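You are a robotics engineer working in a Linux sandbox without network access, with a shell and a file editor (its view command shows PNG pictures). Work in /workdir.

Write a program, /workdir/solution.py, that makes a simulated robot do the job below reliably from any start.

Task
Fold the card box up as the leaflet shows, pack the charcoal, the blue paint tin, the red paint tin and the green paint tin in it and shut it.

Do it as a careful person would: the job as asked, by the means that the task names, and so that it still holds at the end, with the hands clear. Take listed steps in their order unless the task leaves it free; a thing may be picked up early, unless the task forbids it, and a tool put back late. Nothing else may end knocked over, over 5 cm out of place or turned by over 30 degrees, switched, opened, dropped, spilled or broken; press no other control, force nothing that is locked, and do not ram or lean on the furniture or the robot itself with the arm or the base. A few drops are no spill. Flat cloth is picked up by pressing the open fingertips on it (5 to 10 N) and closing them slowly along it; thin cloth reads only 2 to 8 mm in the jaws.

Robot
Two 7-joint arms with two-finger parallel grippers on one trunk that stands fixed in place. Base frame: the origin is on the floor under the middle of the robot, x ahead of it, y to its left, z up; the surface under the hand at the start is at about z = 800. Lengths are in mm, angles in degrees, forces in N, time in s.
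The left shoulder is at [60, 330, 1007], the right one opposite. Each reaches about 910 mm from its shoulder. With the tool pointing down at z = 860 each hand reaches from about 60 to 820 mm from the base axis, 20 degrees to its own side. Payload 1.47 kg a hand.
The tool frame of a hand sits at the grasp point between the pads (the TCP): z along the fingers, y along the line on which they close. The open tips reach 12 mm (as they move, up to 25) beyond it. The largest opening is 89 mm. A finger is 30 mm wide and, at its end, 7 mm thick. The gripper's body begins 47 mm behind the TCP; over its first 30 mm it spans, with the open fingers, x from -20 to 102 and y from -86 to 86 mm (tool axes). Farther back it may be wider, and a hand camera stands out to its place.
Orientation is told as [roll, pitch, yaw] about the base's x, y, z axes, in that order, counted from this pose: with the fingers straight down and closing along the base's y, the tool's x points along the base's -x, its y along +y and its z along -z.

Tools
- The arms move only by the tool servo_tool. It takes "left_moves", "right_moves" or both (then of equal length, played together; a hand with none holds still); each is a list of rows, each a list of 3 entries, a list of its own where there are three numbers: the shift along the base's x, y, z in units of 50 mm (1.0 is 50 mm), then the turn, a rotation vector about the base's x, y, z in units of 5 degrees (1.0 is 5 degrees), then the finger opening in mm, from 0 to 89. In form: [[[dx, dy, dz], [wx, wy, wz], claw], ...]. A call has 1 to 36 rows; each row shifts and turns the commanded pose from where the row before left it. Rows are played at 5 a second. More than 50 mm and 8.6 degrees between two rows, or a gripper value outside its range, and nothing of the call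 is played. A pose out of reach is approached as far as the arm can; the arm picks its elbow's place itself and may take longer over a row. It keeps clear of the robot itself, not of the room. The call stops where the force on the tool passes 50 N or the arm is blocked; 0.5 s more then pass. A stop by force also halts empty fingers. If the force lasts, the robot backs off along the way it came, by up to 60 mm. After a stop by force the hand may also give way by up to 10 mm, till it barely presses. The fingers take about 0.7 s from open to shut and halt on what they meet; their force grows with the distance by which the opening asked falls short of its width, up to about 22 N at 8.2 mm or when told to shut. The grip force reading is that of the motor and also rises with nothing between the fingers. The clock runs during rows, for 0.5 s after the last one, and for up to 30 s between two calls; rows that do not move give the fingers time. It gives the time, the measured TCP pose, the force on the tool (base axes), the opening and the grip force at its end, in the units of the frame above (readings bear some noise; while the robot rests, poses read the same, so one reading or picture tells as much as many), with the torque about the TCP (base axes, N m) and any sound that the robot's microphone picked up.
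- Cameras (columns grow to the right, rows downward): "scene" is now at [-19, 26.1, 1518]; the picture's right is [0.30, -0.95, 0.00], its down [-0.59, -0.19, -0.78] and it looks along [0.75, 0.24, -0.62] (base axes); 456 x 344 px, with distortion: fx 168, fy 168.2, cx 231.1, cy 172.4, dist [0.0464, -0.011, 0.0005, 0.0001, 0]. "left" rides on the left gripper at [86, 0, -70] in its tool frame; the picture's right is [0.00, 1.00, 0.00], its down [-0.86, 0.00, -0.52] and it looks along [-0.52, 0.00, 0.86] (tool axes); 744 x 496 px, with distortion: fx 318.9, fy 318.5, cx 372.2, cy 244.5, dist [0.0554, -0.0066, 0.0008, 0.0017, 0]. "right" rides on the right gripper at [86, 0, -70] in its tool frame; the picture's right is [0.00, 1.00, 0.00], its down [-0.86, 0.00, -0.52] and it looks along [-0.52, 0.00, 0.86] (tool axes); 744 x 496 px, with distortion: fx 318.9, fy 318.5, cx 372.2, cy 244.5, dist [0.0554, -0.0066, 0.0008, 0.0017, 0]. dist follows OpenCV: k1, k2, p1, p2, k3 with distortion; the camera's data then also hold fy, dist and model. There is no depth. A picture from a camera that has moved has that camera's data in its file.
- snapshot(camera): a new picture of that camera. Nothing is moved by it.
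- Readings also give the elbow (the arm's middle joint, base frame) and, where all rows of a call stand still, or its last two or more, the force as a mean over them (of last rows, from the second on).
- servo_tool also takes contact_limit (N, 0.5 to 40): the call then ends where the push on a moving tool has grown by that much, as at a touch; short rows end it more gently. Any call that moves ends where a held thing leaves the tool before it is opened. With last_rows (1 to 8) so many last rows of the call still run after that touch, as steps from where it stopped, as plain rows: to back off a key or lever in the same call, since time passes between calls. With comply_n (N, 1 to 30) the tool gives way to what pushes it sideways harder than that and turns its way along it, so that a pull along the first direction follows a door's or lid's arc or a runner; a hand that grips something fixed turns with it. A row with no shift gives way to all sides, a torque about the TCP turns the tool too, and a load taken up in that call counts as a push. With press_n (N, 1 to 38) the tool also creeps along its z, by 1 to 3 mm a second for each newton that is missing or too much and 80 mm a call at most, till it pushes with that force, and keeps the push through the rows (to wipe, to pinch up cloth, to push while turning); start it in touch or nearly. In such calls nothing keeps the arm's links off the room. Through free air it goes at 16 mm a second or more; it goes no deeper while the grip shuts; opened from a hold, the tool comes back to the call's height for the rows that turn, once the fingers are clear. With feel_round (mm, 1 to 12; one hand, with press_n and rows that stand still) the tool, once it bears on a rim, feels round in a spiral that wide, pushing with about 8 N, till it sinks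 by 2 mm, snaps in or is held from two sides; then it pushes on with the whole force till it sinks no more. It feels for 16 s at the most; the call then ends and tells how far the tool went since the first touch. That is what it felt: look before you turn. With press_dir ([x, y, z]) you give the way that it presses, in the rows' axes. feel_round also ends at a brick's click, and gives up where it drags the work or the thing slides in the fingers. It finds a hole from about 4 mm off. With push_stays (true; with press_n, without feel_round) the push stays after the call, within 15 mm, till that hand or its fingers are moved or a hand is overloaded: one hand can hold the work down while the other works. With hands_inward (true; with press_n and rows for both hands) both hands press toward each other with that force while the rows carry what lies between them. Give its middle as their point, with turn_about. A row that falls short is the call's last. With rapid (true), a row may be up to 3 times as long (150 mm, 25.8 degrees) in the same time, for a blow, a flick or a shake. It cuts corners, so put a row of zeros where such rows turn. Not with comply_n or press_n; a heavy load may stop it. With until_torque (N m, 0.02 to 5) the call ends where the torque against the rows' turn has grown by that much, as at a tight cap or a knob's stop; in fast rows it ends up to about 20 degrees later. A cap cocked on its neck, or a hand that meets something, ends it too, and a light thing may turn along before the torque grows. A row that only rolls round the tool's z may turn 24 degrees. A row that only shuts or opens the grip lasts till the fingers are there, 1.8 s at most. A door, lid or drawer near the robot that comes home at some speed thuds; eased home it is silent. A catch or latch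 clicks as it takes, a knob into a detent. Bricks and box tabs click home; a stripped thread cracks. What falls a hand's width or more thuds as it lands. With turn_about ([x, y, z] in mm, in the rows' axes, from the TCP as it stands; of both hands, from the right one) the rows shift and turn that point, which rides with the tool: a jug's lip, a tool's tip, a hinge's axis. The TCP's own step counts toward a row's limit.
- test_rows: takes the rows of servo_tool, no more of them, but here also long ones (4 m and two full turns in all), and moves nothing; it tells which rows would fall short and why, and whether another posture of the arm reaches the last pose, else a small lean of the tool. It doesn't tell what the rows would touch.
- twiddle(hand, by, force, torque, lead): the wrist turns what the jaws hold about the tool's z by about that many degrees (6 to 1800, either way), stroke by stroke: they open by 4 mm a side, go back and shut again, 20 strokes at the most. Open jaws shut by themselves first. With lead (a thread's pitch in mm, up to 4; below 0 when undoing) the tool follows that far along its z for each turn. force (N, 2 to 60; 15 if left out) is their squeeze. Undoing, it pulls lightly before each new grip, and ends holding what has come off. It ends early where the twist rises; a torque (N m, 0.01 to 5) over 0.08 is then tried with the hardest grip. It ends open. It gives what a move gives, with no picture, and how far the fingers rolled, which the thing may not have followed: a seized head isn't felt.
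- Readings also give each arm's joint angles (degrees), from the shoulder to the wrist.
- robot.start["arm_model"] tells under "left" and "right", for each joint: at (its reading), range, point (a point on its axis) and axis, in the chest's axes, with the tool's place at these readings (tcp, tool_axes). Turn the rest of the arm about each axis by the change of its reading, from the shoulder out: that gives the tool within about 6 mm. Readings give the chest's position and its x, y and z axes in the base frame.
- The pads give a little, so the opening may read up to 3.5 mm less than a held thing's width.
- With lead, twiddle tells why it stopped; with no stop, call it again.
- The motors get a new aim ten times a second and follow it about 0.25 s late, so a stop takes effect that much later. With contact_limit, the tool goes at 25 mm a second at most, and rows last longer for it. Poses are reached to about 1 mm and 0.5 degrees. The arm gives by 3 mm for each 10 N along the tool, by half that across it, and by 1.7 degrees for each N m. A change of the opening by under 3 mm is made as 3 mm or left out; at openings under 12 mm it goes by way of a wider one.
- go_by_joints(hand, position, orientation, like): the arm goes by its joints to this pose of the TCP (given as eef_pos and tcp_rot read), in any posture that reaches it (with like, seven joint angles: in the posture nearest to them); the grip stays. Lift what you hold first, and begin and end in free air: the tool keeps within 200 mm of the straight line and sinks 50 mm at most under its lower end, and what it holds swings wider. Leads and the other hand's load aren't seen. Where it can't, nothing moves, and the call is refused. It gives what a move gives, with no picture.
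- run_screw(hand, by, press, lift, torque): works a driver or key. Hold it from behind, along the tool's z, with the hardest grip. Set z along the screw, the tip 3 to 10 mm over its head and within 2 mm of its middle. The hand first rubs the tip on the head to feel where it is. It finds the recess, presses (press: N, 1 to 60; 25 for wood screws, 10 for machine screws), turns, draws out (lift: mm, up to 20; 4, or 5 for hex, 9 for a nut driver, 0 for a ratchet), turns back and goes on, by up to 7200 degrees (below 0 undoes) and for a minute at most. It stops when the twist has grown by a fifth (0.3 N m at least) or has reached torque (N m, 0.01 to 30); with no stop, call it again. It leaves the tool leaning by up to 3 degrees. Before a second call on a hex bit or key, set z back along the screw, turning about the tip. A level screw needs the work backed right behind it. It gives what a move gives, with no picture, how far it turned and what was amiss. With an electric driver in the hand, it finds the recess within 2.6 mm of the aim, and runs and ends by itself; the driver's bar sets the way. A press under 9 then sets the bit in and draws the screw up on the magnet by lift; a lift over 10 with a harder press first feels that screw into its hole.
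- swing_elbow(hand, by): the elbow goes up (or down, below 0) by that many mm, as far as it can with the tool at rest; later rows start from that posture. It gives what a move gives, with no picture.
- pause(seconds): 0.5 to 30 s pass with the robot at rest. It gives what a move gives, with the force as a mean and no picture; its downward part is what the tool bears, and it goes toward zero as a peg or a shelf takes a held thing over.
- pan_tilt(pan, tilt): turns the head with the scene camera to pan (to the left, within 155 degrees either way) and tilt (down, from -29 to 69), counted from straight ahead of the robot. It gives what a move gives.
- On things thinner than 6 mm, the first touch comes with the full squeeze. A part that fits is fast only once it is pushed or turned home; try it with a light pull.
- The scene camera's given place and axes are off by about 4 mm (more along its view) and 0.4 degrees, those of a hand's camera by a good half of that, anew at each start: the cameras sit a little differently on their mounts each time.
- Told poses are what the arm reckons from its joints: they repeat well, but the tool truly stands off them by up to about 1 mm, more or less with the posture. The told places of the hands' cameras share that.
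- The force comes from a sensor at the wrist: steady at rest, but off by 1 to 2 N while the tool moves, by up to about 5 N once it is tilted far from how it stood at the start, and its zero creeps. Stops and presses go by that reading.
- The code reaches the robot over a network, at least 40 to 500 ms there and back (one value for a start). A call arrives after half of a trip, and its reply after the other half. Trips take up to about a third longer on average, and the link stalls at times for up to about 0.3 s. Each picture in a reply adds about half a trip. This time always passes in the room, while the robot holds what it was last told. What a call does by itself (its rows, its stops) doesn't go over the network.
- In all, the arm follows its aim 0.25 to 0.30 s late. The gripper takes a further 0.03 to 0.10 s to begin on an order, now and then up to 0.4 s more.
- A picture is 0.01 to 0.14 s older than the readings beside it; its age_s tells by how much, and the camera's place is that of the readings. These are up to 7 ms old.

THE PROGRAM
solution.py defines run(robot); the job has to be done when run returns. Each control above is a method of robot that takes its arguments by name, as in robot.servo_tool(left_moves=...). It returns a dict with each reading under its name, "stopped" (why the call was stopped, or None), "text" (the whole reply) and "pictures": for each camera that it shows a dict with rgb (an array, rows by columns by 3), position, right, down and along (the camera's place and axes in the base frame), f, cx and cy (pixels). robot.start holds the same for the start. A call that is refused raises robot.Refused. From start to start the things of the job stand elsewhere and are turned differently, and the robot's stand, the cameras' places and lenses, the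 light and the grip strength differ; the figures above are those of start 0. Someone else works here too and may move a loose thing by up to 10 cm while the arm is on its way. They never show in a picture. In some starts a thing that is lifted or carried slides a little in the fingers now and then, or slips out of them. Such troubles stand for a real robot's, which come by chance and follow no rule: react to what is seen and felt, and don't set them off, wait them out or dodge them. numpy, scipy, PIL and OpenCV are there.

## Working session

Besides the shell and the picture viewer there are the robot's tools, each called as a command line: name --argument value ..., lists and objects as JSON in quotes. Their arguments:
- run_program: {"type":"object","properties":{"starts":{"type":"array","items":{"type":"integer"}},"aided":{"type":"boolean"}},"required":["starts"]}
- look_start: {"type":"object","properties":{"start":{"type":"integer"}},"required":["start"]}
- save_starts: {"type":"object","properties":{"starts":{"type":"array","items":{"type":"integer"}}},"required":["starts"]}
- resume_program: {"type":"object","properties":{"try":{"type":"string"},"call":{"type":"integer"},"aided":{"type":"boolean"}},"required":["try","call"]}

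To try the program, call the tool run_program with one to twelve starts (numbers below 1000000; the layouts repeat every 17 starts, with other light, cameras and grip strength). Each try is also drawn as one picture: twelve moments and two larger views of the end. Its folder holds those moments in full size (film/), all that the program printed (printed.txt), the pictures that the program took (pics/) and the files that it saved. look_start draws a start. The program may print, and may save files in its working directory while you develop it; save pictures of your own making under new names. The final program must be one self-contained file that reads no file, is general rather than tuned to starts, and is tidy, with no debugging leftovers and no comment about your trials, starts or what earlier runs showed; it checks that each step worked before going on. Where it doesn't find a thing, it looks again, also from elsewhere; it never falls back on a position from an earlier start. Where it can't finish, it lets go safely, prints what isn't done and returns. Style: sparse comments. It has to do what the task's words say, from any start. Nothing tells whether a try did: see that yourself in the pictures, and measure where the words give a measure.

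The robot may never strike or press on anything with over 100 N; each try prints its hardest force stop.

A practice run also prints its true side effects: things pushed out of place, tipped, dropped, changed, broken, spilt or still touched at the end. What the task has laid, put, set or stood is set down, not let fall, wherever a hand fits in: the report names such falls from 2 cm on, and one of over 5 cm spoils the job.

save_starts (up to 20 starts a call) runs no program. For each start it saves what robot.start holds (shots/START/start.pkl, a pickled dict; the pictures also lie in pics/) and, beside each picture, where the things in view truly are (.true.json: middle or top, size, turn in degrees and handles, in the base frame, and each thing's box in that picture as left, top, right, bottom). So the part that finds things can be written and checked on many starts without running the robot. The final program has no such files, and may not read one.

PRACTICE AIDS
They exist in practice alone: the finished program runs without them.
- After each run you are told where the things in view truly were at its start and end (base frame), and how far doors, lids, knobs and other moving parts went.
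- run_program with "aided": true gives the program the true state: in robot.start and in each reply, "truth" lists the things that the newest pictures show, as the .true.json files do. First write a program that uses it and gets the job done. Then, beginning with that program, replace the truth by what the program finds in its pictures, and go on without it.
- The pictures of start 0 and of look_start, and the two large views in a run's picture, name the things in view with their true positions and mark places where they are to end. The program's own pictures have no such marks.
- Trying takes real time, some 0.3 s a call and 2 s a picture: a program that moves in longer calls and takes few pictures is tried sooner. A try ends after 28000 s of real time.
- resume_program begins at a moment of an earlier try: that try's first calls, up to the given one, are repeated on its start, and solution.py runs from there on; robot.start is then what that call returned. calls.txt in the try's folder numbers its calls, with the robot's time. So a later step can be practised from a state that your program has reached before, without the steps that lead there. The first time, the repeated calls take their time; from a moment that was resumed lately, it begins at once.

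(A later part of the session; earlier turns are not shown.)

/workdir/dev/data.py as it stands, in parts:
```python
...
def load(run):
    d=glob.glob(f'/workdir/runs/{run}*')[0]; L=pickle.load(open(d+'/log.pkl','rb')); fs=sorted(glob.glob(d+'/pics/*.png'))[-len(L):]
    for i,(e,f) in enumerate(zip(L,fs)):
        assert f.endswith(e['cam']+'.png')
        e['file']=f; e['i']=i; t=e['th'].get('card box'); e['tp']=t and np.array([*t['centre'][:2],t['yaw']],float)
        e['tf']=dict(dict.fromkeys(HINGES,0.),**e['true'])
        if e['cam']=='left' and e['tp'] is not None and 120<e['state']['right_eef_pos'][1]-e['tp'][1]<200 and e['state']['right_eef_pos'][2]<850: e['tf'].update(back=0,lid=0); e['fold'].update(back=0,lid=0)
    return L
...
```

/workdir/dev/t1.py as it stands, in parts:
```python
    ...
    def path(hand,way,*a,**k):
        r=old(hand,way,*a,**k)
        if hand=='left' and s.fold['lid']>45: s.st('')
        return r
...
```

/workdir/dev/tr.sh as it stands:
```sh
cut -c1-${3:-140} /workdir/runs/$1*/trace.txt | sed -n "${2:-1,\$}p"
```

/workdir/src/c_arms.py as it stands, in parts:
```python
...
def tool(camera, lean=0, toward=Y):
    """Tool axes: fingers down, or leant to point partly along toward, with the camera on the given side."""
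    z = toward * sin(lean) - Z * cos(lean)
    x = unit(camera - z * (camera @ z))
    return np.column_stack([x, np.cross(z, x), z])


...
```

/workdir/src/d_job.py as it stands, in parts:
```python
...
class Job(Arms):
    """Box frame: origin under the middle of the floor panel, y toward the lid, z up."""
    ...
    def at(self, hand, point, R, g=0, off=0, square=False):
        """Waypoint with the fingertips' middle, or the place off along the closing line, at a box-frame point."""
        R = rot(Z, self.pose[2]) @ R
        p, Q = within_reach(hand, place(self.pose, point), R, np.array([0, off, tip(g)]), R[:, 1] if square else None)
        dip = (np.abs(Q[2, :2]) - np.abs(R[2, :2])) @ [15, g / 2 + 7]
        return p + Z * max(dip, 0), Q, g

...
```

run_program --starts '[20,33,31,17,21,28]' --aided true

```text
start 20: the program ran to its end; ended at 1338 s after 505 calls; force stops 0; side effects: none; picture: runs/083_start20/film.png
truly, at the start (base frame, mm): card box middle [605.0, 293.0, 801.0], turned 170.0 degrees; charcoal middle [566.0, -135.0, 819.0], turned -86.0 degrees; card box inside top [604.0, 292.0, 803.0], turned 170.0 degrees; blue paint tin middle [766.0, -98.0, 819.0], turned -99.0 degrees; red paint tin middle [704.0, -169.0, 819.0], turned -84.0 degrees; green paint tin middle [642.0, -99.0, 819.0], turned -69.0 degrees; card box right back ear middle [471.0, 209.0, 801.0], turned to 0.0 degrees (shut 90.0, open 0.0); card box right lid wing middle [462.0, 103.0, 801.0], turned to 0.0 degrees (shut 90.0, open 0.0); card box right side middle [489.0, 314.0, 801.0], turned to -0.0 degrees (shut 90.0, open 0.0); card box back wall middle [586.0, 188.0, 801.0], turned to -0.0 degrees (shut 90.0, open 0.0); card box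 lid middle [568.0, 87.0, 801.0], turned to 0.0 degrees (shut 90.0, open 0.0); card box lid flap middle [551.0, -9.0, 801.0], turned to 0.0 degrees (shut 90.0, open 0.0); card box right front ear middle [508.0, 420.0, 801.0], turned to -0.0 degrees (shut 90.0, open 0.0); goods board middle [666.0, -134.0, 804.0], turned -89.0 degrees
truly, at the end (base frame, mm): card box middle [580.0, 52.0, 801.0], turned -1.0 degrees; card box lid middle [580.0, 59.0, 855.0], turned to 91.0 degrees (shut 90.0, open 0.0); card box wall top middle [579.0, -26.0, 853.0], turned to 86.4 degrees (shut 90.0, open 0.0); card box lid flap middle [579.0, -18.0, 836.0], turned to 88.5 degrees (shut 90.0, open 0.0); card box right lid wing middle [666.0, 54.0, 835.0], turned to 94.2 degrees (shut 90.0, open 0.0); card box inner wall middle [579.0, -23.0, 828.0], turned to 92.8 degrees (shut 90.0, open 0.0); card box left lid wing middle [493.0, 57.0, 835.0], turned to 90.3 degrees (shut 90.0, open 0.0); card box front wall middle [579.0, -30.0, 827.0], turned to 89.5 degrees (shut 90.0, open 0.0); card box right side middle [671.0, 51.0, 827.0], turned to 90.4 degrees (shut 90.0, open 0.0); card box back wall middle [581.0, 135.0, 827.0], turned to 87.4 degrees (shut 90.0, open 0.0); card box right front ear middle [641.0, -27.0, 827.0], turned to 89.6 degrees (shut 90.0, open 0.0); card box right back ear middle [644.0, 130.0, 827.0], turned to 89.5 degrees (shut 90.0, open 0.0); card box left side middle [489.0, 53.0, 827.0], turned to 90.0 degrees (shut 90.0, open 0.0); goods board middle [666.0, -134.0, 804.0], turned -89.0 degrees; tube tray middle [560.0, -500.0, 815.0], turned 90.0 degrees; paint tube middle [656.0, -543.0, 812.0], turned 84.0 degrees
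truly, parts that move: card box right back ear turns from 90 (shut) to 0 (open) degrees: 0 at the start, -28.1 to 149.9 on the way, 89.5 at the end; card box right lid wing turns from 90 (shut) to 0 (open) degrees: 0 at the start, 0 to 158.1 on the way, 94.2 at the end; card box right side turns from 90 (shut) to 0 (open) degrees: -0 at the start, -0 to 146.9 on the way, 90.4 at the end; card box back wall turns from 90 (shut) to 0 (open) degrees: -0 at the start, -0 to 90.5 on the way, 87.4 at the end; card box lid turns from 90 (shut) to 0 (open) degrees: 0 at the start, -3.1 to 92.1 on the way, 91 at the end; card box lid flap turns from 90 (shut) to 0 (open) degrees: 0 at the start, -4.5 to 123.6 on the way, 88.5 at the end; card box right front ear turns from 90 (shut) to 0 (open) degrees: -0 at the start, -28.1 to 148.8 on the way, 89.6 at the end; card box front wall turns from 90 (shut) to 0 (open) degrees: -0 at the start, -0.1 to 90.5 on the way, 89.5 at the end
   !! 333 left hand out of reach, approached as far as the arm can: row 4 (row 4: the arm is stretched; short    !! 371 left hand out of reach, approached as far as the arm can: row 22 (row 22: the arm would meet the oth   !! 385 left hand out of reach, approached as far as the arm can: row 22 (row 22: the arm would meet the oth   !! 399 left hand out of reach, approached as far as the arm can: row 22 (row 22: joint 1 at its end (1 is a   STOPPED: stopped in row 3 (right hand): the held thing left the tool; the commanded pose is now the measure505 1337s shut  [580.  52.  -1.] err [-1.2 -0.2  0.2] back=87 lid=91 flap=88 ear-+=90

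start 33: the program ran to its end; ended at 1136 s after 455 calls; force stops 0; side effects: none; picture: runs/083_start33/film.png
truly, at the start (base frame, mm): card box middle [609.0, 304.0, 801.0], turned -41.0 degrees; charcoal middle [487.0, -5.0, 819.0], turned -106.0 degrees; card box inside top [610.0, 305.0, 803.0], turned -41.0 degrees; blue paint tin middle [688.0, -36.0, 819.0], turned -119.0 degrees; red paint tin middle [607.0, -82.0, 819.0], turned -104.0 degrees; green paint tin middle [570.0, 4.0, 819.0], turned -89.0 degrees; card box left front ear middle [450.0, 300.0, 801.0], turned to -0.0 degrees (shut 90.0, open 0.0); card box inner wall middle [501.0, 180.0, 801.0], turned to -0.0 degrees (shut 90.0, open 0.0); card box wall top middle [519.0, 201.0, 801.0], turned to -0.0 degrees (shut 90.0, open 0.0); goods board middle [582.0, -37.0, 804.0], turned -109.0 degrees; card box front wall middle [538.0, 223.0, 801.0], turned to -0.0 degrees (shut 90.0, open 0.0); card box left side middle [520.0, 381.0, 801.0], turned to 0.0 degrees (shut 90.0, open 0.0); card box right front ear middle [627.0, 146.0, 801.0], turned to -0.0 degrees (shut 90.0, open 0.0); card box left back ear middle [590.0, 461.0, 801.0], turned to 0.0 degrees (shut 90.0, open 0.0); card box right side middle [697.0, 227.0, 801.0], turned to 0.0 degrees (shut 90.0, open 0.0); card box back wall middle [679.0, 385.0, 801.0], turned to -0.0 degrees (shut 90.0, open 0.0)
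truly, at the end (base frame, mm): card box middle [534.0, 182.0, 801.0], turned 0.0 degrees; card box inside top [534.0, 183.0, 803.0], turned 0.0 degrees; card box lid middle [534.0, 189.0, 850.0], turned to 94.4 degrees (shut 90.0, open 0.0); card box wall top middle [533.0, 103.0, 853.0], turned to 82.3 degrees (shut 90.0, open 0.0); card box right lid wing middle [619.0, 186.0, 830.0], turned to 95.0 degrees (shut 90.0, open 0.0); card box inner wall middle [533.0, 107.0, 828.0], turned to 96.8 degrees (shut 90.0, open 0.0); card box lid flap middle [533.0, 111.0, 826.0], turned to 85.4 degrees (shut 90.0, open 0.0); card box front wall middle [533.0, 100.0, 827.0], turned to 89.5 degrees (shut 90.0, open 0.0); card box right side middle [625.0, 181.0, 827.0], turned to 90.0 degrees (shut 90.0, open 0.0); card box back wall middle [534.0, 264.0, 827.0], turned to 87.7 degrees (shut 90.0, open 0.0); card box left lid wing middle [446.0, 186.0, 830.0], turned to 89.4 degrees (shut 90.0, open 0.0); card box right front ear middle [596.0, 103.0, 827.0], turned to 89.6 degrees (shut 90.0, open 0.0); card box right back ear middle [597.0, 260.0, 827.0], turned to 89.5 degrees (shut 90.0, open 0.0); card box left side middle [442.0, 182.0, 827.0], turned to 89.9 degrees (shut 90.0, open 0.0); goods board middle [582.0, -37.0, 804.0], turned -109.0 degrees; tube tray middle [510.0, -500.0, 815.0], turned 90.0 degrees
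truly, parts that move: card box left front ear turns from 90 (shut) to 0 (open) degrees: -0 at the start, -65.3 to 147.9 on the way, 89.6 at the end; card box inner wall turns from 90 (shut) to 0 (open) degrees: -0 at the start, -0.5 to 109.6 on the way, 96.8 at the end; card box wall top turns from 90 (shut) to 0 (open) degrees: -0 at the start, -0 to 96.3 on the way, 82.3 at the end; card box front wall turns from 90 (shut) to 0 (open) degrees: -0 at the start, -0.1 to 90.5 on the way, 89.5 at the end; card box left side turns from 90 (shut) to 0 (open) degrees: 0 at the start, 0 to 156.8 on the way, 89.9 at the end; card box right front ear turns from 90 (shut) to 0 (open) degrees: -0 at the start, -33.7 to 147.1 on the way, 89.6 at the end; card box left back ear turns from 90 (shut) to 0 (open) degrees: 0 at the start, -65.3 to 148 on the way, 89.6 at the end; card box right side turns from 90 (shut) to 0 (open) degrees: 0 at the start, 0 to 148.2 on the way, 90 at the end
 65  160s fold_side side- FALSE [602. 292.   1.] err [ 0.8  0.7 -0.2] 
   STOPPED: stopped in row 20 (right hand): the held thing left the tool; the commanded pose is now the measur   STOPPED: stopped in row 11 (right hand): the held thing left the tool; the commanded pose is now the measur455 1136s shut  [534. 182.   0.] err [-0.2  0.3 -0. ] ear-+=90 back=88 ear++=90 lid=94 flap=85

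start 31: the program ran to its end; ended at 1091 s after 444 calls; force stops 0; side effects: none; picture: runs/083_start31/film.png
truly, at the start (base frame, mm): card box middle [544.0, 253.0, 801.0], turned -15.0 degrees; charcoal middle [702.0, 4.0, 819.0], turned 137.0 degrees; card box inside top [544.0, 255.0, 803.0], turned -15.0 degrees; blue paint tin middle [583.0, -160.0, 819.0], turned 124.0 degrees; red paint tin middle [579.0, -66.0, 819.0], turned 139.0 degrees; green paint tin middle [672.0, -74.0, 819.0], turned 154.0 degrees; card box left front ear middle [402.0, 180.0, 801.0], turned to -0.0 degrees (shut 90.0, open 0.0); card box front wall middle [515.0, 150.0, 801.0], turned to -0.0 degrees (shut 90.0, open 0.0); card box wall top middle [508.0, 122.0, 801.0], turned to -0.0 degrees (shut 90.0, open 0.0); card box inner wall middle [500.0, 94.0, 801.0], turned to -0.0 degrees (shut 90.0, open 0.0); card box left side middle [431.0, 284.0, 801.0], turned to 0.0 degrees (shut 90.0, open 0.0); card box right front ear middle [628.0, 118.0, 801.0], turned to -0.0 degrees (shut 90.0, open 0.0); card box left back ear middle [459.0, 387.0, 801.0], turned to 0.0 degrees (shut 90.0, open 0.0); card box right side middle [657.0, 222.0, 801.0], turned to 0.0 degrees (shut 90.0, open 0.0); card box back wall middle [572.0, 356.0, 801.0], turned to -0.0 degrees (shut 90.0, open 0.0); goods board middle [630.0, -65.0, 804.0], turned 134.0 degrees
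truly, at the end (base frame, mm): card box middle [481.0, 101.0, 801.0], turned -1.0 degrees; card box lid middle [481.0, 108.0, 852.0], turned to 92.9 degrees (shut 90.0, open 0.0); card box wall top middle [480.0, 23.0, 853.0], turned to 82.9 degrees (shut 90.0, open 0.0); card box right lid wing middle [566.0, 104.0, 832.0], turned to 96.6 degrees (shut 90.0, open 0.0); card box lid flap middle [480.0, 31.0, 830.0], turned to 86.8 degrees (shut 90.0, open 0.0); card box inner wall middle [480.0, 27.0, 828.0], turned to 96.3 degrees (shut 90.0, open 0.0); card box right side middle [573.0, 100.0, 827.0], turned to 90.2 degrees (shut 90.0, open 0.0); card box front wall middle [480.0, 20.0, 827.0], turned to 89.5 degrees (shut 90.0, open 0.0); card box back wall middle [483.0, 184.0, 827.0], turned to 87.6 degrees (shut 90.0, open 0.0); card box left lid wing middle [394.0, 107.0, 832.0], turned to 90.2 degrees (shut 90.0, open 0.0); card box right front ear middle [542.0, 22.0, 827.0], turned to 89.6 degrees (shut 90.0, open 0.0); card box right back ear middle [545.0, 179.0, 827.0], turned to 89.5 degrees (shut 90.0, open 0.0); card box left side middle [390.0, 103.0, 827.0], turned to 89.8 degrees (shut 90.0, open 0.0); goods board middle [630.0, -65.0, 804.0], turned 134.0 degrees; tube tray middle [460.0, -550.0, 815.0], turned 90.0 degrees; paint tube middle [556.0, -593.0, 812.0], turned 84.0 degrees
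truly, parts that move: card box left front ear turns from 90 (shut) to 0 (open) degrees: -0 at the start, -63.7 to 149.1 on the way, 89.6 at the end; card box front wall turns from 90 (shut) to 0 (open) degrees: -0 at the start, -0.1 to 90.6 on the way, 89.5 at the end; card box wall top turns from 90 (shut) to 0 (open) degrees: -0 at the start, -0 to 84.8 on the way, 82.9 at the end; card box inner wall turns from 90 (shut) to 0 (open) degrees: -0 at the start, -0.6 to 110.1 on the way, 96.3 at the end; card box left side turns from 90 (shut) to 0 (open) degrees: 0 at the start, 0 to 156.3 on the way, 89.8 at the end; card box right front ear turns from 90 (shut) to 0 (open) degrees: -0 at the start, -33.8 to 148.6 on the way, 89.6 at the end; card box left back ear turns from 90 (shut) to 0 (open) degrees: 0 at the start, -63.7 to 145.7 on the way, 90 at the end; card box right side turns from 90 (shut) to 0 (open) degrees: 0 at the start, 0 to 148.2 on the way, 90.2 at the end
   STOPPED: stopped in row 3 (right hand): the held thing left the tool; the commanded pose is now the measure444 1090s shut  [481. 101.  -1.] err [-0.2  0.3  0.2] ear-+=90 back=88 lid=93 ear++=90 flap=87

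start 17: the program ran to its end; ended at 560 s after 244 calls; force stops 0; side effects: paint parcel is still touched; picture: runs/083_start17/film.png
truly, at the start (base frame, mm): card box middle [488.0, 346.0, 801.0], turned -11.0 degrees; charcoal middle [700.0, -52.0, 819.0], turned 57.0 degrees; card box inside top [488.0, 348.0, 803.0], turned -11.0 degrees; blue paint tin middle [518.0, 38.0, 819.0], turned 44.0 degrees; red paint tin middle [610.0, 57.0, 819.0], turned 59.0 degrees; green paint tin middle [618.0, -36.0, 819.0], turned 74.0 degrees; tube tray middle [410.0, -500.0, 815.0], turned 90.0 degrees; paint tube middle [506.0, -543.0, 812.0], turned 84.0 degrees; paint tube middle [554.0, -543.0, 812.0], turned 95.0 degrees; paint tube middle [602.0, -543.0, 812.0], turned 84.0 degrees; paint tube middle [650.0, -543.0, 812.0], turned 96.0 degrees; card box left front ear middle [353.0, 264.0, 801.0], turned to -0.0 degrees (shut 90.0, open 0.0); card box left side middle [373.0, 369.0, 801.0], turned to 0.0 degrees (shut 90.0, open 0.0); card box front wall middle [467.0, 241.0, 801.0], turned to -0.0 degrees (shut 90.0, open 0.0); card box wall top middle [462.0, 213.0, 801.0], turned to -0.0 degrees (shut 90.0, open 0.0); card box inner wall middle [456.0, 185.0, 801.0], turned to -0.0 degrees (shut 90.0, open 0.0)
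truly, at the end (base frame, mm): card box middle [443.0, 361.0, 801.0], turned -1.0 degrees; charcoal middle [700.0, -52.0, 819.0], turned 57.0 degrees; card box inside top [444.0, 363.0, 803.0], turned -1.0 degrees; blue paint tin middle [518.0, 38.0, 819.0], turned 44.0 degrees; red paint tin middle [610.0, 57.0, 819.0], turned 59.0 degrees; green paint tin middle [618.0, -36.0, 819.0], turned 74.0 degrees; card box back wall middle [446.0, 469.0, 801.0], turned to 0.0 degrees (shut 90.0, open 0.0); card box right back ear middle [509.0, 440.0, 828.0], turned to 87.1 degrees (shut 90.0, open 0.0); card box left back ear middle [381.0, 443.0, 828.0], turned to 86.7 degrees (shut 90.0, open 0.0); card box right side middle [536.0, 359.0, 827.0], turned to 87.8 degrees (shut 90.0, open 0.0); card box left side middle [351.0, 363.0, 827.0], turned to 88.2 degrees (shut 90.0, open 0.0); card box lid middle [448.0, 571.0, 801.0], turned to -0.0 degrees (shut 90.0, open 0.0); card box right front ear middle [505.0, 281.0, 828.0], turned to 88.1 degrees (shut 90.0, open 0.0); card box left front ear middle [379.0, 283.0, 828.0], turned to 87.7 degrees (shut 90.0, open 0.0); card box front wall middle [441.0, 255.0, 809.0], turned to 17.5 degrees (shut 90.0, open 0.0); card box right lid wing middle [555.0, 572.0, 802.0], turned to 0.0 degrees (shut 90.0, open 0.0)
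truly, parts that move: card box left front ear turns from 90 (shut) to 0 (open) degrees: -0 at the start, -68.1 to 148.5 on the way, 87.7 at the end; card box left side turns from 90 (shut) to 0 (open) degrees: 0 at the start, 0 to 157.6 on the way, 88.2 at the end; card box front wall turns from 90 (shut) to 0 (open) degrees: -0 at the start, -0.1 to 83.6 on the way, 17.5 at the end; card box wall top turns from 90 (shut) to 0 (open) degrees: -0 at the start, -0.2 to 14.8 on the way, 3.9 at the end; card box inner wall turns from 90 (shut) to 0 (open) degrees: -0 at the start, -0 to 154.9 on the way, 88.4 at the end; card box left back ear turns from 90 (shut) to 0 (open) degrees: 0 at the start, -68 to 147.4 on the way, 86.7 at the end; card box back wall turns from 90 (shut) to 0 (open) degrees: -0 at the start, -0.1 to -0 on the way, 0 at the end; card box right side turns from 90 (shut) to 0 (open) degrees: 0 at the start, 0 to 151.3 on the way, 87.8 at the end
200  483s crack right FALSE [443. 361.  -1.] err [ 0.1  1.3 -0.2] front=22 inner=65
206  494s raise_front  FALSE [443. 361.  -1.] err [ 1.1  1.2 -0.3] inner=78
219  517s crack right FALSE [443. 361.  -1.] err [ 1.1  1.2 -0.3] 
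225  528s raise_front  FALSE [443. 361.  -1.] err [ 1.   0.9 -0.3] front=19 inner=85
238  549s crack right FALSE [443. 361.  -1.] err [ 1.   0.9 -0.3] front=22
244  560s raise_front  FALSE [443. 361.  -1.] err [ 0.9  1.8 -0.4] front=18 inner=88
    raise Failed('it did not work')
<run_path>.Failed: it did not work

start 21: the program ran to its end; ended at 940 s after 426 calls; force stops 0; side effects: none; picture: runs/083_start21/film.png
truly, at the start (base frame, mm): card box middle [537.0, 149.0, 801.0], turned 8.0 degrees; charcoal middle [409.0, -273.0, 819.0], turned -89.0 degrees; card box inside top [536.0, 151.0, 803.0], turned 8.0 degrees; blue paint tin middle [610.0, -244.0, 819.0], turned -102.0 degrees; red paint tin middle [546.0, -312.0, 819.0], turned -87.0 degrees; green paint tin middle [486.0, -240.0, 819.0], turned -72.0 degrees; card box left front ear middle [436.0, 27.0, 801.0], turned to -0.0 degrees (shut 90.0, open 0.0); card box left side middle [421.0, 133.0, 801.0], turned to 0.0 degrees (shut 90.0, open 0.0); goods board middle [509.0, -276.0, 804.0], turned -92.0 degrees; card box front wall middle [552.0, 43.0, 801.0], turned to -0.0 degrees (shut 90.0, open 0.0); card box wall top middle [556.0, 15.0, 801.0], turned to -0.0 degrees (shut 90.0, open 0.0); card box left back ear middle [406.0, 239.0, 801.0], turned to 0.0 degrees (shut 90.0, open 0.0); card box inner wall middle [560.0, -14.0, 801.0], turned to -0.0 degrees (shut 90.0, open 0.0); card box back wall middle [522.0, 256.0, 801.0], turned to -0.0 degrees (shut 90.0, open 0.0); card box right front ear middle [668.0, 59.0, 801.0], turned to -0.0 degrees (shut 90.0, open 0.0); card box right side middle [653.0, 166.0, 801.0], turned to 0.0 degrees (shut 90.0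, open 0.0)
truly, at the end (base frame, mm): card box middle [469.0, 53.0, 801.0], turned 2.0 degrees; card box lid middle [468.0, 60.0, 852.0], turned to 93.1 degrees (shut 90.0, open 0.0); card box wall top middle [471.0, -25.0, 853.0], turned to 85.1 degrees (shut 90.0, open 0.0); card box lid flap middle [470.0, -17.0, 830.0], turned to 86.6 degrees (shut 90.0, open 0.0); card box right lid wing middle [554.0, 60.0, 832.0], turned to 94.5 degrees (shut 90.0, open 0.0); card box inner wall middle [471.0, -21.0, 828.0], turned to 94.1 degrees (shut 90.0, open 0.0); card box front wall middle [471.0, -29.0, 827.0], turned to 89.5 degrees (shut 90.0, open 0.0); card box left lid wing middle [381.0, 55.0, 832.0], turned to 89.9 degrees (shut 90.0, open 0.0); card box right side middle [560.0, 56.0, 827.0], turned to 90.1 degrees (shut 90.0, open 0.0); card box back wall middle [466.0, 136.0, 827.0], turned to 87.6 degrees (shut 90.0, open 0.0); card box right front ear middle [533.0, -24.0, 827.0], turned to 89.6 degrees (shut 90.0, open 0.0); card box left side middle [377.0, 51.0, 827.0], turned to 89.8 degrees (shut 90.0, open 0.0); card box right back ear middle [529.0, 133.0, 827.0], turned to 89.5 degrees (shut 90.0, open 0.0); goods board middle [509.0, -276.0, 804.0], turned -92.0 degrees; rinsing jar middle [670.0, -470.0, 850.0], turned 90.0 degrees; tube tray middle [410.0, -650.0, 815.0], turned 90.0 degrees
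truly, parts that move: card box left front ear turns from 90 (shut) to 0 (open) degrees: -0 at the start, -64.1 to 147.7 on the way, 89.6 at the end; card box left side turns from 90 (shut) to 0 (open) degrees: 0 at the start, 0 to 156.4 on the way, 89.8 at the end; card box front wall turns from 90 (shut) to 0 (open) degrees: -0 at the start, -0.1 to 90.6 on the way, 89.5 at the end; card box wall top turns from 90 (shut) to 0 (open) degrees: -0 at the start, -0 to 87.4 on the way, 85.1 at the end; card box left back ear turns from 90 (shut) to 0 (open) degrees: 0 at the start, -64.1 to 148.6 on the way, 89.9 at the end; card box inner wall turns from 90 (shut) to 0 (open) degrees: -0 at the start, -0.6 to 109.9 on the way, 94.1 at the end; card box back wall turns from 90 (shut) to 0 (open) degrees: -0 at the start, -0.1 to 90.5 on the way, 87.6 at the end; card box right front ear turns from 90 (shut) to 0 (open) degrees: -0 at the start, -34.6 to 148.8 on the way, 89.6 at the end
   STOPPED: stopped in row 20 (right hand): the held thing left the tool; the commanded pose is now the measur426  940s shut  [469.  53.   2.] err [ 0.2  0.2 -0.3] ear-+=90 back=88 lid=93 flap=87 ear++=90

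start 28: the program ran to its end; ended at 1114 s after 432 calls; force stops 0; side effects: none; picture: runs/083_start28/film.png
truly, at the start (base frame, mm): card box middle [640.0, 146.0, 801.0], turned 12.0 degrees; charcoal middle [560.0, -335.0, 819.0], turned -18.0 degrees; card box inside top [639.0, 147.0, 803.0], turned 12.0 degrees; blue paint tin middle [600.0, -136.0, 819.0], turned -31.0 degrees; red paint tin middle [643.0, -219.0, 819.0], turned -16.0 degrees; green paint tin middle [555.0, -251.0, 819.0], turned -1.0 degrees; card box left side middle [525.0, 121.0, 801.0], turned to 0.0 degrees (shut 90.0, open 0.0); card box left back ear middle [503.0, 226.0, 801.0], turned to 0.0 degrees (shut 90.0, open 0.0); card box left front ear middle [548.0, 16.0, 801.0], turned to -0.0 degrees (shut 90.0, open 0.0); card box left lid wing middle [491.0, 331.0, 801.0], turned to 0.0 degrees (shut 90.0, open 0.0); goods board middle [596.0, -242.0, 804.0], turned -21.0 degrees; card box back wall middle [617.0, 250.0, 801.0], turned to -0.0 degrees (shut 90.0, open 0.0)
truly, at the end (base frame, mm): card box middle [531.0, 51.0, 801.0], turned 1.0 degrees; card box inside top [531.0, 53.0, 803.0], turned 1.0 degrees; card box lid middle [531.0, 58.0, 850.0], turned to 93.9 degrees (shut 90.0, open 0.0); card box wall top middle [533.0, -27.0, 853.0], turned to 84.2 degrees (shut 90.0, open 0.0); card box right lid wing middle [616.0, 57.0, 831.0], turned to 95.2 degrees (shut 90.0, open 0.0); card box lid flap middle [532.0, -19.0, 827.0], turned to 85.9 degrees (shut 90.0, open 0.0); card box inner wall middle [532.0, -24.0, 828.0], turned to 95.0 degrees (shut 90.0, open 0.0); card box front wall middle [533.0, -31.0, 827.0], turned to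 89.5 degrees (shut 90.0, open 0.0); card box right side middle [623.0, 53.0, 827.0], turned to 90.0 degrees (shut 90.0, open 0.0); card box back wall middle [530.0, 134.0, 827.0], turned to 87.6 degrees (shut 90.0, open 0.0); card box left lid wing middle [444.0, 54.0, 831.0], turned to 90.0 degrees (shut 90.0, open 0.0); card box right front ear middle [595.0, -26.0, 827.0], turned to 89.6 degrees (shut 90.0, open 0.0); card box right back ear middle [593.0, 131.0, 827.0], turned to 89.5 degrees (shut 90.0, open 0.0); card box left side middle [440.0, 50.0, 827.0], turned to 90.1 degrees (shut 90.0, open 0.0); goods board middle [596.0, -242.0, 804.0], turned -21.0 degrees; tube tray middle [510.0, -650.0, 815.0], turned 90.0 degrees
truly, parts that move: card box left side turns from 90 (shut) to 0 (open) degrees: 0 at the start, 0 to 156.5 on the way, 90.1 at the end; card box left back ear turns from 90 (shut) to 0 (open) degrees: 0 at the start, -64.3 to 146.5 on the way, 89.9 at the end; card box left front ear turns from 90 (shut) to 0 (open) degrees: -0 at the start, -64.4 to 148.9 on the way, 89.6 at the end; card box left lid wing turns from 90 (shut) to 0 (open) degrees: 0 at the start, 0 to 161.4 on the way, 90 at the end; card box back wall turns from 90 (shut) to 0 (open) degrees: -0 at the start, -0.1 to 90.5 on the way, 87.6 at the end; card box lid turns from 90 (shut) to 0 (open) degrees: 0 at the start, -1.9 to 94 on the way, 93.9 at the end; card box lid flap turns from 90 (shut) to 0 (open) degrees: 0 at the start, -4.5 to 122 on the way, 85.9 at the end; card box right lid wing turns from 90 (shut) to 0 (open) degrees: 0 at the start, 0 to 159.9 on the way, 95.2 at the end
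   STOPPED: stopped in row 20 (right hand): the held thing left the tool; the commanded pose is now the measur432 1113s shut  [531.  51.   1.] err [0.6 1.4 0. ] ear-+=90 back=88 lid=94 flap=86 ear++=90
```

```bash
cd /workdir; sh dev/tr.sh 083_start17 '1,45' 170; echo; sh dev/tr.sh 083_start20 '1,$' 210 | grep -v "see \|held 4\|held 3" | sed -n '1,8p;30,70p'
```

```text
 10   24s calibrate left [488. 346. -11.] err [ 0.2  1.8 -0.1] 
 18   37s survey  [488. 346. -11.] err [ 0.2  1.8 -0.1] 
 32   69s slide  [491. 369.   1.] err [0.5 2.4 0.2] 
 39   82s calibrate right [491. 369.   1.] err [ 0.6  1.5 -0.1] 
 57  125s crack left -> -2.5 [495. 372.   1.] err [-2.   0.9  0.3] side-=27
      asked side- 93.0 true 93.3
 67  149s fold_side side- [496. 372.   1.] err [-0.1  0.8  0.1] ear--=-37 side-=93 ear-+=-37
 77  169s slide  [445. 352.  -2.] err [0.1 1.5 0.6] 
 96  212s crack left -> -2.6 [446. 355.  -1.] err [ 1.   1.2 -0.4] side+=29
      asked side+ 78.0 true 77.3
106  237s fold_side side+ [446. 355.  -1.] err [ 0.9  1.3 -0.2] side+=77 ear+-=-21 ear++=-21
      asked ear-+ 88.0 true 86.9
114  265s fold_ear ear-+ [447. 355.  -1.] err [ 0.1  1.  -0.1] side-=90 ear-+=87
      asked ear++ 88.0 true 87.3
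122  293s fold_ear ear++ [447. 355.  -1.] err [ 0.   0.9 -0.2] side+=88 ear++=87
      asked ear+- 87.0 true 88.2
139  340s fold_ear ear+- [443. 353.  -1.] err [0.8 0.8 0.1] ear+-=88
      asked ear-- 88.0 true 87.9
157  391s fold_ear ear-- [441. 348.  -1.] err [ 0.7  1.9 -0.7] ear--=88 side-=88
167  413s crack right -> -2.1 [442. 350.  -1.] err [-0.3 -0.1 -0.7] top=3 inner=26
   STOPPED: stopped in row 17 (right hand): the arm was blocked; the commanded pose is now the measured one
raise the front wall: stopped in row 17 (right hand): the arm was blocked; the commanded pose is now the measured one
200  483s crack right FALSE [443. 361.  -1.] err [ 0.1  1.3 -0.2] front=22 inner=65
206  494s raise_front  FALSE [443. 361.  -1.] err [ 1.1  1.2 -0.3] inner=78
219  517s crack right FALSE [443. 361.  -1.] err [ 1.1  1.2 -0.3] 
225  528s raise_front  FALSE [443. 361.  -1.] err [ 1.   0.9 -0.3] front=19 inner=85
238  549s crack right FALSE [443. 361.  -1.] err [ 1.   0.9 -0.3] front=22
244  560s raise_front  FALSE [443. 361.  -1.] err [ 0.9  1.8 -0.4] front=18 inner=88
Traceback (most recent call last):
  File "solution.py", line 1338, in run
    try: main(s)
         ~~~~^^^
  File "solution.py", line 1283, in main
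    for st in s.steps(): s.step(*st)
                         ~~~~~~^^^^^
  File "solution.py", line 1227, in step
    raise Failed('it did not work')
<run_path>.Failed: it did not work
244  560s end [443. 361.  -1.] err [ 0.9  1.8 -0.4] 

 10   26s calibrate left [605. 293. 170.] err [-1.1  0.5 -0. ] 
 18   42s survey  [605. 293. 170.] err [-1.1  0.5 -0. ] 
 32   81s slide  [599. 188. 118.] err [-0.7  0.4 -0.4] 
 46  119s slide  [609. 173.  72.] err [-0.7  0.8 -0.2] 
 60  155s slide  [641. 169.  18.] err [-0.7  0.8  0.2] 
 74  187s slide  [641. 172.  -1.] err [-1.1  0.3  0.2] 
 83  206s calibrate right [641. 172.  -1.] err [-1.   0.9  0.1] 
102  253s crack left -> -3.1 [645. 173.  -1.] err [-3.6  0.5  0.2] side-=28
313  824s crack left -> -1.1 [623.  47.  -1.] err [-0.6  0.8  0.9] wing-=24
      asked wing- 95.0 true 95.9
324  851s fold_wing wing- [623.  47.  -1.] err [-0.4  0.9  0.5] wing-=96
   !! 333 left hand out of reach, approached as far as the arm can: row 4 (row 4: the arm is stretched; short by 9.0 mm and 0.0 degrees)
333  876s crack left -> 0.4 [623.  47.  -1.] err [-0.4  0.9  0.5] wing+=30
      asked wing+ 97.0 true 94.4
344  903s fold_wing wing+ [624.  47.  -1.] err [-1.4  0.3  0. ] wing+=94
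      asked flap 73.0 true 72.6
352  927s fold_flap  [624.  47.  -1.] err [-1.6  0.9 -0.1] flap=73
365  952s draw_tray  [580.  51.   0.] err [-0.6  0.4  0.2] back=4
   !! 371 left hand out of reach, approached as far as the arm can: row 22 (row 22: the arm would meet the other arm; short by 4.0 mm and 1.0 degrees)
stand the lid up: the other arm is in the way
   !! 385 left hand out of reach, approached as far as the arm can: row 22 (row 22: the arm would meet the other arm; short by 6.0 mm and 2.0 degrees)
stand the lid up: the other arm is in the way
   !! 399 left hand out of reach, approached as far as the arm can: row 22 (row 22: joint 1 at its end (1 is at the shoulder); short by 6.0 mm and 2.0 degrees)
      asked back 60.0 true 38.8
407 1091s raise_lid  [579.  51.   0.] err [-1.2  0.6 -0.4] back=39 flap=83 wing-=90
425 1132s pack charcoal [579.  51.   0.] err [-1.1  0.2 -0.5] 
441 1163s pack blue [579.  51.   0.] err [-1.2  0.1 -0.6] 
455 1193s pack red [579.  51.   0.] err [-1.2  0.2 -0.6] 
   STOPPED: stopped in row 3 (right hand): the held thing left the tool; the commanded pose is now the measured 
pack the green paint tin: it slipped from the fingers
481 1250s pack green [579.  51.   0.] err [-1.1  0.1 -0.6] 
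505 1337s shut  [580.  52.  -1.] err [-1.2 -0.2  0.2] back=87 lid=91 flap=88 ear-+=90
{'left': array([ 3.3,  1.4, -2.3, -0.1,  0. , -0. ]), 'right': array([ 2.3, -3.4,  0.7,  0.1, -0.3,  0.1])}
```

```bash
cd /workdir; for r in 33 31 21 28; do echo == $r; sh dev/tr.sh 083_start$r '1,$' 130 | grep "FALSE\|asked back\|asked flap\|asked wing\|None\|False\|: \|raise_front\|crack right\|draw_tray" | grep -v STOPPED; done; sh dev/tr.sh 083_start33 '3,14' 150
```

```text
== 33
 65  160s fold_side side- FALSE [602. 292.   1.] err [ 0.8  0.7 -0.2] 
204  526s crack right -> -3.2 [532. 289.  -2.] err [-0.1 -1.2  0.1] inner=26 top=6
216  561s raise_front  [532. 289.  -1.] err [-0.1 -0.1 -0.7] inner=15 top=29 front=35
   !! 226 heard: click, click
251  633s draw_tray  [579. 180.   0.] err [ 0.2 -0.3  0.1] 
      asked wing- 94.0 true 95.8
      asked wing+ 93.0 true 95.3
      asked flap 73.0 true 71.7
359  890s draw_tray  [532. 180.   0.] err [ 0.  -0.1 -0.1] back=4
      asked back 43.0 true 39.0
{'left': array([ 2.8,  0.1, -1.2,  0.1, -0. , -0.1]), 'right': array([ 2.7,  0.6, -3.3, -0.1, -0.2,  0.2])}
== 31
173  446s crack right -> -3.5 [477. 218.  -2.] err [-0.7 -1.6 -0.6] top=5 inner=24
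185  481s raise_front  [478. 219.  -2.] err [-0.1 -1.8 -0.5] front=35 top=26 inner=14
   !! 193 heard: click, click
218  552s draw_tray  [525. 138.   0.] err [ 0.7 -1.1 -0.5] 
      asked wing- 94.0 true 95.5
      asked wing+ 100.0 true 96.8
      asked flap 74.0 true 73.0
326  802s draw_tray  [480.  99.   0.] err [-0.2 -0.4 -0.4] top=83 inner=96 back=4
      asked back 37.0 true 38.9
      see blue None None 0
      see blue None None 0
      see blue None None 0
      see blue None None 0
pack the red paint tin: it slipped from the fingers
{'left': array([ 2. ,  2.1, -3.3,  0.1, -0.3, -0.2]), 'right': array([ 1.4, -0.3, -2.7,  0.1, -0.1,  0.1])}
== 21
174  392s crack right -> -2.8 [443. 162.  -4.] err [-0.3 -2.1  0.3] top=7 inner=24
186  424s raise_front  [443. 162.  -4.] err [ 0.8 -0.7  0.5] front=35 top=27 inner=14
   !! 196 heard: click, click
220  485s draw_tray  [477.  51.   0.] err [-0.6 -0.4  0.1] 
      asked wing- 93.0 true 93.8
      asked wing+ 94.0 true 94.7
      asked flap 72.0 true 72.5
327  711s draw_tray  [468.  51.   0.] err [-1.1  0.9  0.7] top=85 inner=94
      asked back 37.0 true 37.3
      see charcoal (array([ -67. , -306.6,   68. ]), False, False, 0.5) [-2.  14.6 49. ] 0
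{'left': array([ 1.3,  1.3, -2. , -0.2, -0.1, -0.1]), 'right': array([ 2. ,  0.3,  0.1,  0.1, -0.1, -0.2])}
== 28
181  479s crack right -> -2.6 [525. 166.  -1.] err [-1.6 -0.3 -0.4] top=7 inner=22
193  514s raise_front  [525. 167.  -1.] err [-0.5  1.1 -0.3] front=34 top=28 inner=14
   !! 206 heard: click, click
227  592s draw_tray  [578.  51.   0.] err [-0.4  1.6  0.2] top=86 inner=94
      asked wing- 95.0 true 96.4
      asked wing+ 92.0 true 95.4
      asked flap 71.0 true 71.6
335  861s draw_tray  [531.  50.   0.] err [-0.7  1.6  0.6] back=4
      asked back 37.0 true 38.4
{'left': array([ 1.4, -2.3,  0.4,  0. ,  0. , -0. ]), 'right': array([ 3.4, -2.6,  2.8,  0.2, -0.3,  0. ])}
 30   75s slide  [596. 290.   1.] err [0.6 0.4 0.2] 
 37   90s calibrate right [596. 290.   1.] err [ 0.3 -0.3 -0.1] 
 55  134s crack left -> -2.8 [602. 292.   1.] err [-2.7  1.   0.2] 
      asked side- 0 true 0.1
 65  160s fold_side side- FALSE [602. 292.   1.] err [ 0.8  0.7 -0.2] 
 75  181s slide  [586. 282.   0.] err [0.3 1.1 0.5] 
 93  225s crack left -> -2.0 [591. 285.   0.] err [-2.7  0.1  0.5] side-=27
      asked side- 94.0 true 92.8
103  250s fold_side side- [591. 285.   0.] err [0.6 0.6 0. ] ear--=-35 side-=93 ear-+=-35
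113  272s slide  [535. 292.  -2.] err [ 0.8  0.8 -0.2] 
131  314s crack left -> -3.1 [536. 294.  -2.] err [ 1.3  0.8 -0.2] side+=29
      asked side+ 75.0 true 74.6
```

```bash
cd /workdir; sed -n '158,186p' runs/083_start17/calls.txt | tr '\n' ';'; python3 - <<'E'
import pickle,numpy as np
np.set_printoptions(precision=0,suppress=True,linewidth=200)
for r,rng in (('17',(100,210)),('20',(300,410))):
    L=pickle.load(open(f'/workdir/runs/083_start{r}/log.pkl','rb'))
    print(r)
    for e in L:
        if rng[0]<=e['n']<=rng[1]: s=e['state']; print(e['n'],e['cam'][0],'L',np.array(s['left_joint angles']),np.array(s['left_elbow']),'R',np.array(s['right_joint angles']),np.array(s['right_elbow']))
    print({k:(v['centre'],v.get('size')) for k,v in L[-1]['th'].items() if 'parcel' in k})
E
```

```text
158 393.8 s servo_tool;159 394.9 s servo_tool;160 398.2 s servo_tool;161 399.9 s servo_tool;162 401.7 s servo_tool;163 403.0 s servo_tool;164 403.9 s servo_tool;165 408.0 s servo_tool;166 411.7 s pause;167 413.2 s servo_tool;168 415.9 s servo_tool;169 419.4 s servo_tool;170 423.5 s servo_tool;171 426.8 s servo_tool;172 428.8 s servo_tool;173 433.4 s servo_tool;174 435.3 s servo_tool;175 436.6 s servo_tool;176 438.6 s servo_tool;177 441.7 s servo_tool;178 443.4 s servo_tool;179 443.5 s snapshot;180 447.3 s servo_tool;181 450.2 s servo_tool;182 451.5 s servo_tool;183 454.6 s servo_tool;184 456.3 s servo_tool;185 458.6 s servo_tool;186 461.7 s servo_tool;17
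106 l L [  3. -15.  -8. 118.  -2.  78.  -5.] [  33.  339. 1303.] R [41. 48. 20. 87. 21. 17. 33.] [ 237. -151. 1166.]
114 l L [  0. -16.  -6. 118.  -2.  77.  -6.] [  32.  335. 1303.] R [41. 48. 20. 87. 21. 17. 33.] [ 237. -151. 1166.]
122 l L [  2. -15.  -8. 118.  -2.  78.  -5.] [  33.  338. 1303.] R [41. 48. 20. 87. 21. 17. 33.] [ 237. -151. 1166.]
131 l L [  2. -15.  -7. 118.  -2.  78.  -5.] [  34.  337. 1303.] R [ 24.  38.  36. 112.   8.   7. -48.] [ 242. -216. 1213.]
139 l L [  0. -16.  -6. 119.  -1.  77.  -5.] [  30.  335. 1303.] R [ 24.  38.  36. 112.   8.   7. -48.] [ 242. -216. 1213.]
148 r L [ -7.  14. -23. 128.  40.  66. -57.] [ 175.  365. 1279.] R [ 37.  44.  44.  54. -31.  77.  72.] [ 222. -164. 1194.]
157 r L [ -7.  14. -23. 128.  40.  66. -57.] [ 176.  366. 1279.] R [ 38.  44.  44.  52. -32.  79.  71.] [ 220. -158. 1190.]
179 l L [ -0. -16.  -5. 119.  -2.  78.  -5.] [  27.  334. 1303.] R [-13. -32.  21. 129.  11.  81.   3.] [ -45. -286. 1282.]
187 r L [-10.  14. -21. 128.  39.  66. -57.] [ 176.  369. 1279.] R [ 39.  46.  44.  50. -34.  79.  72.] [ 222. -152. 1183.]
206 r L [-10.  14. -21. 128.  39.  66. -57.] [ 176.  369. 1279.] R [ 39.  46.  44.  49. -34.  79.  72.] [ 221. -151. 1182.]
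{}
20
303 l L [-5. 24. 18. 72. -7. 85. 12.] [ 223.  328. 1256.] R [ 47.  61. -19.  60.  68.  51.  -1.] [ 266. -138. 1104.]
324 l L [-3. 22. 14. 74. -5. 85. 11.] [ 217.  324. 1260.] R [ 46.  61. -19.  60.  68.  50.  -2.] [ 266. -138. 1104.]
344 l L [-3. 22. 15. 74. -6. 84. 11.] [ 216.  325. 1260.] R [ 46.  61. -19.  60.  68.  50.  -2.] [ 266. -138. 1104.]
352 l L [-8. 21. 14. 75. -5. 84.  6.] [ 214.  338. 1262.] R [ 46.  61. -19.  60.  68.  50.  -2.] [ 266. -138. 1104.]
356 r L [-16. -31.   6. 130.   3.  81. -12.] [ -38.  295. 1286.] R [ 56.  40. -41.  55.  27.  84.  23.] [ 209. -167. 1207.]
365 r L [-16. -31.   6. 130.   3.  81. -12.] [ -39.  295. 1286.] R [ 60.  38. -42.  57.  26.  87.  26.] [ 197. -164. 1213.]
378 l L [24. 24.  3. 70. -1. 86. 27.] [ 211.  260. 1253.] R [ 22. -34. -22. 130. -12.  82.   5.] [ -45. -394. 1278.]
392 l L [ 50.  28. -35.  70.  15.  87.  17.] [ 195.  216. 1247.] R [ 25. -35. -24. 130. -14.  82.   7.] [ -46. -403. 1275.]
407 r L [ 86. -74. -46. 124. -49. 113.  46.] [  79.  604. 1123.] R [ 63.  43. -48.  53.  31.  89.  27.] [ 198. -149. 1199.]
409 r L [ 86. -74. -46. 124. -49. 113.  46.] [  79.  604. 1123.] R [ 45.  34. -48.  56.  26.  91. -12.] [ 224. -221. 1230.]
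{}
```

View /workdir/runs/083_start17/film.png

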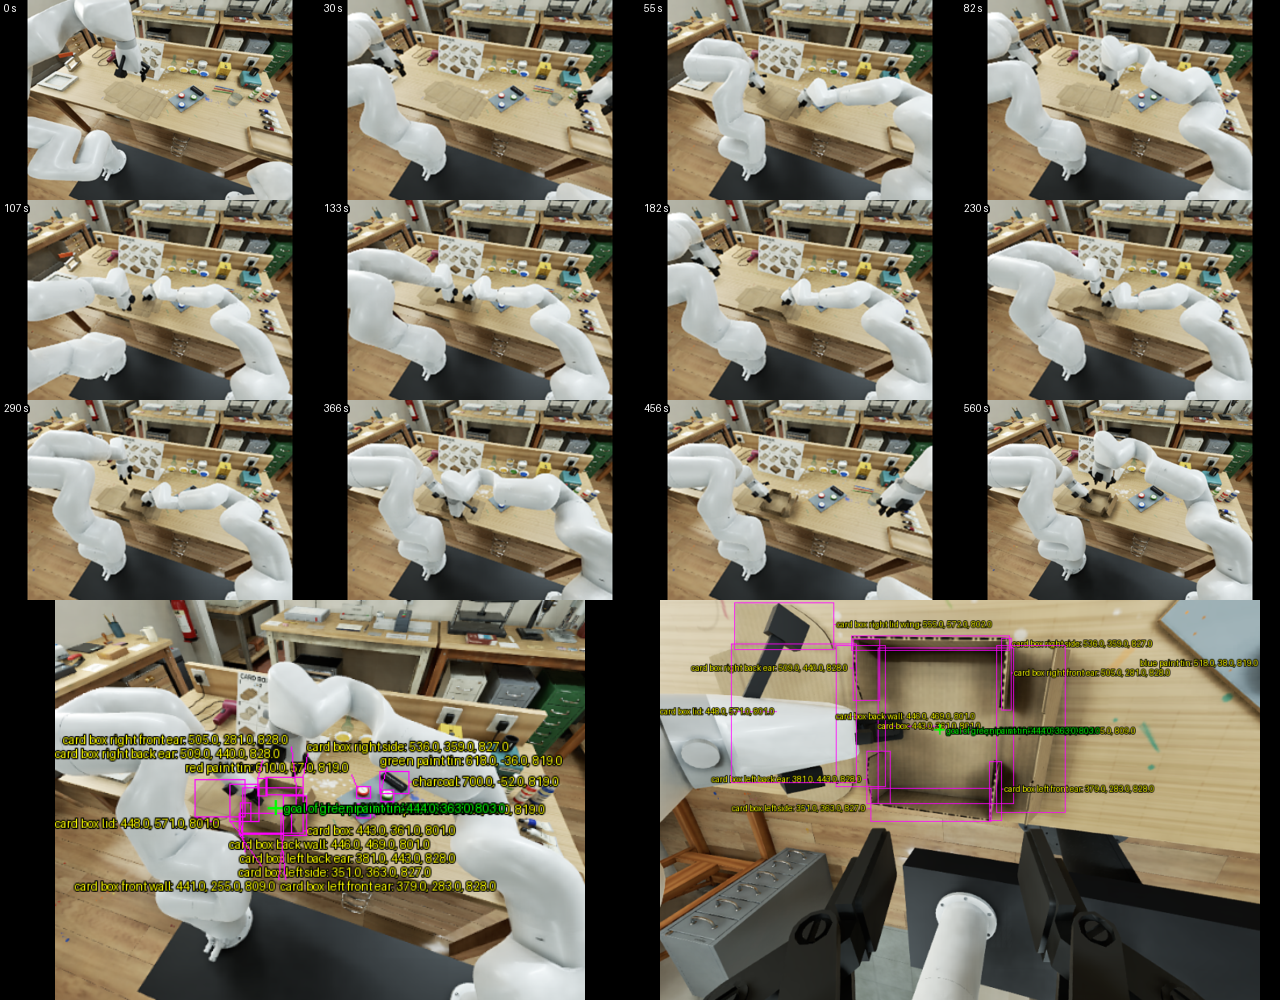

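```bash
cd /workdir; cat src/[a-f]_*.py > dev/lib.py; cat dev/lay3.py | head -12; python3 - <<'E'
import sys,glob,pickle,json; sys.path.insert(0,'dev')
from lib import *
np.set_printoptions(precision=0,suppress=True,linewidth=200)
j=Job.__new__(Job)
for pose in ([442,350,-1],[532,289,-2],[390,314,0],[490,280,0],[582,170,0]):
    j.pose=np.array(pose,float)
    out=[]
    for y,z in ((-139,22),(-110,70),(-86,76),(-85,53),(-107,47),(-125,28),(-132.5,3),(-78,14)):
        p,R,g=j.at('right',[0,y,z],tool(X),0,0,True); out.append(np.degrees(np.arccos(-R[2,2])))
    print(pose,np.array(out))
print(sorted(glob.glob('shots/*'))[:30])
E
```

```text
import sys,json,glob; sys.path.insert(0,'.')
exec(''.join(open(f'src/{n}.py').read() for n in ('a_geo','b_see','c_arms','d_job')))
E=[320,420,320,470,320,320,270,270,370,420,470,420,320,420,370,370,420]
for k in range(17):
    th={}
    for f in glob.glob(f'shots/{k}/pics/*.true.json'): th.update({t['name']:t for t in json.load(open(f))['things']})
    j=Job.__new__(Job); t=th.get('goods board')
    if not t:
        import pickle
        st=pickle.load(open(f'shots/{k}/start.pkl','rb')); b=find_board(View(st['pictures']['scene']))
        if b is None: print(k,'no board'); continue
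        j.board=b
[442, 350, -1] [0. 0. 6. 5. 0. 0. 0. 4.]
[532, 289, -2] [0. 1. 7. 5. 0. 0. 0. 5.]
[390, 314, 0] [0. 0. 0. 0. 0. 0. 0. 0.]
[490, 280, 0] [0. 0. 0. 0. 0. 0. 0. 0.]
[582, 170, 0] [0. 0. 0. 0. 0. 0. 0. 0.]
['shots/0', 'shots/1', 'shots/10', 'shots/11', 'shots/12', 'shots/13', 'shots/14', 'shots/15', 'shots/16', 'shots/2', 'shots/3', 'shots/4', 'shots/5', 'shots/6', 'shots/7', 'shots/8', 'shots/9']
```

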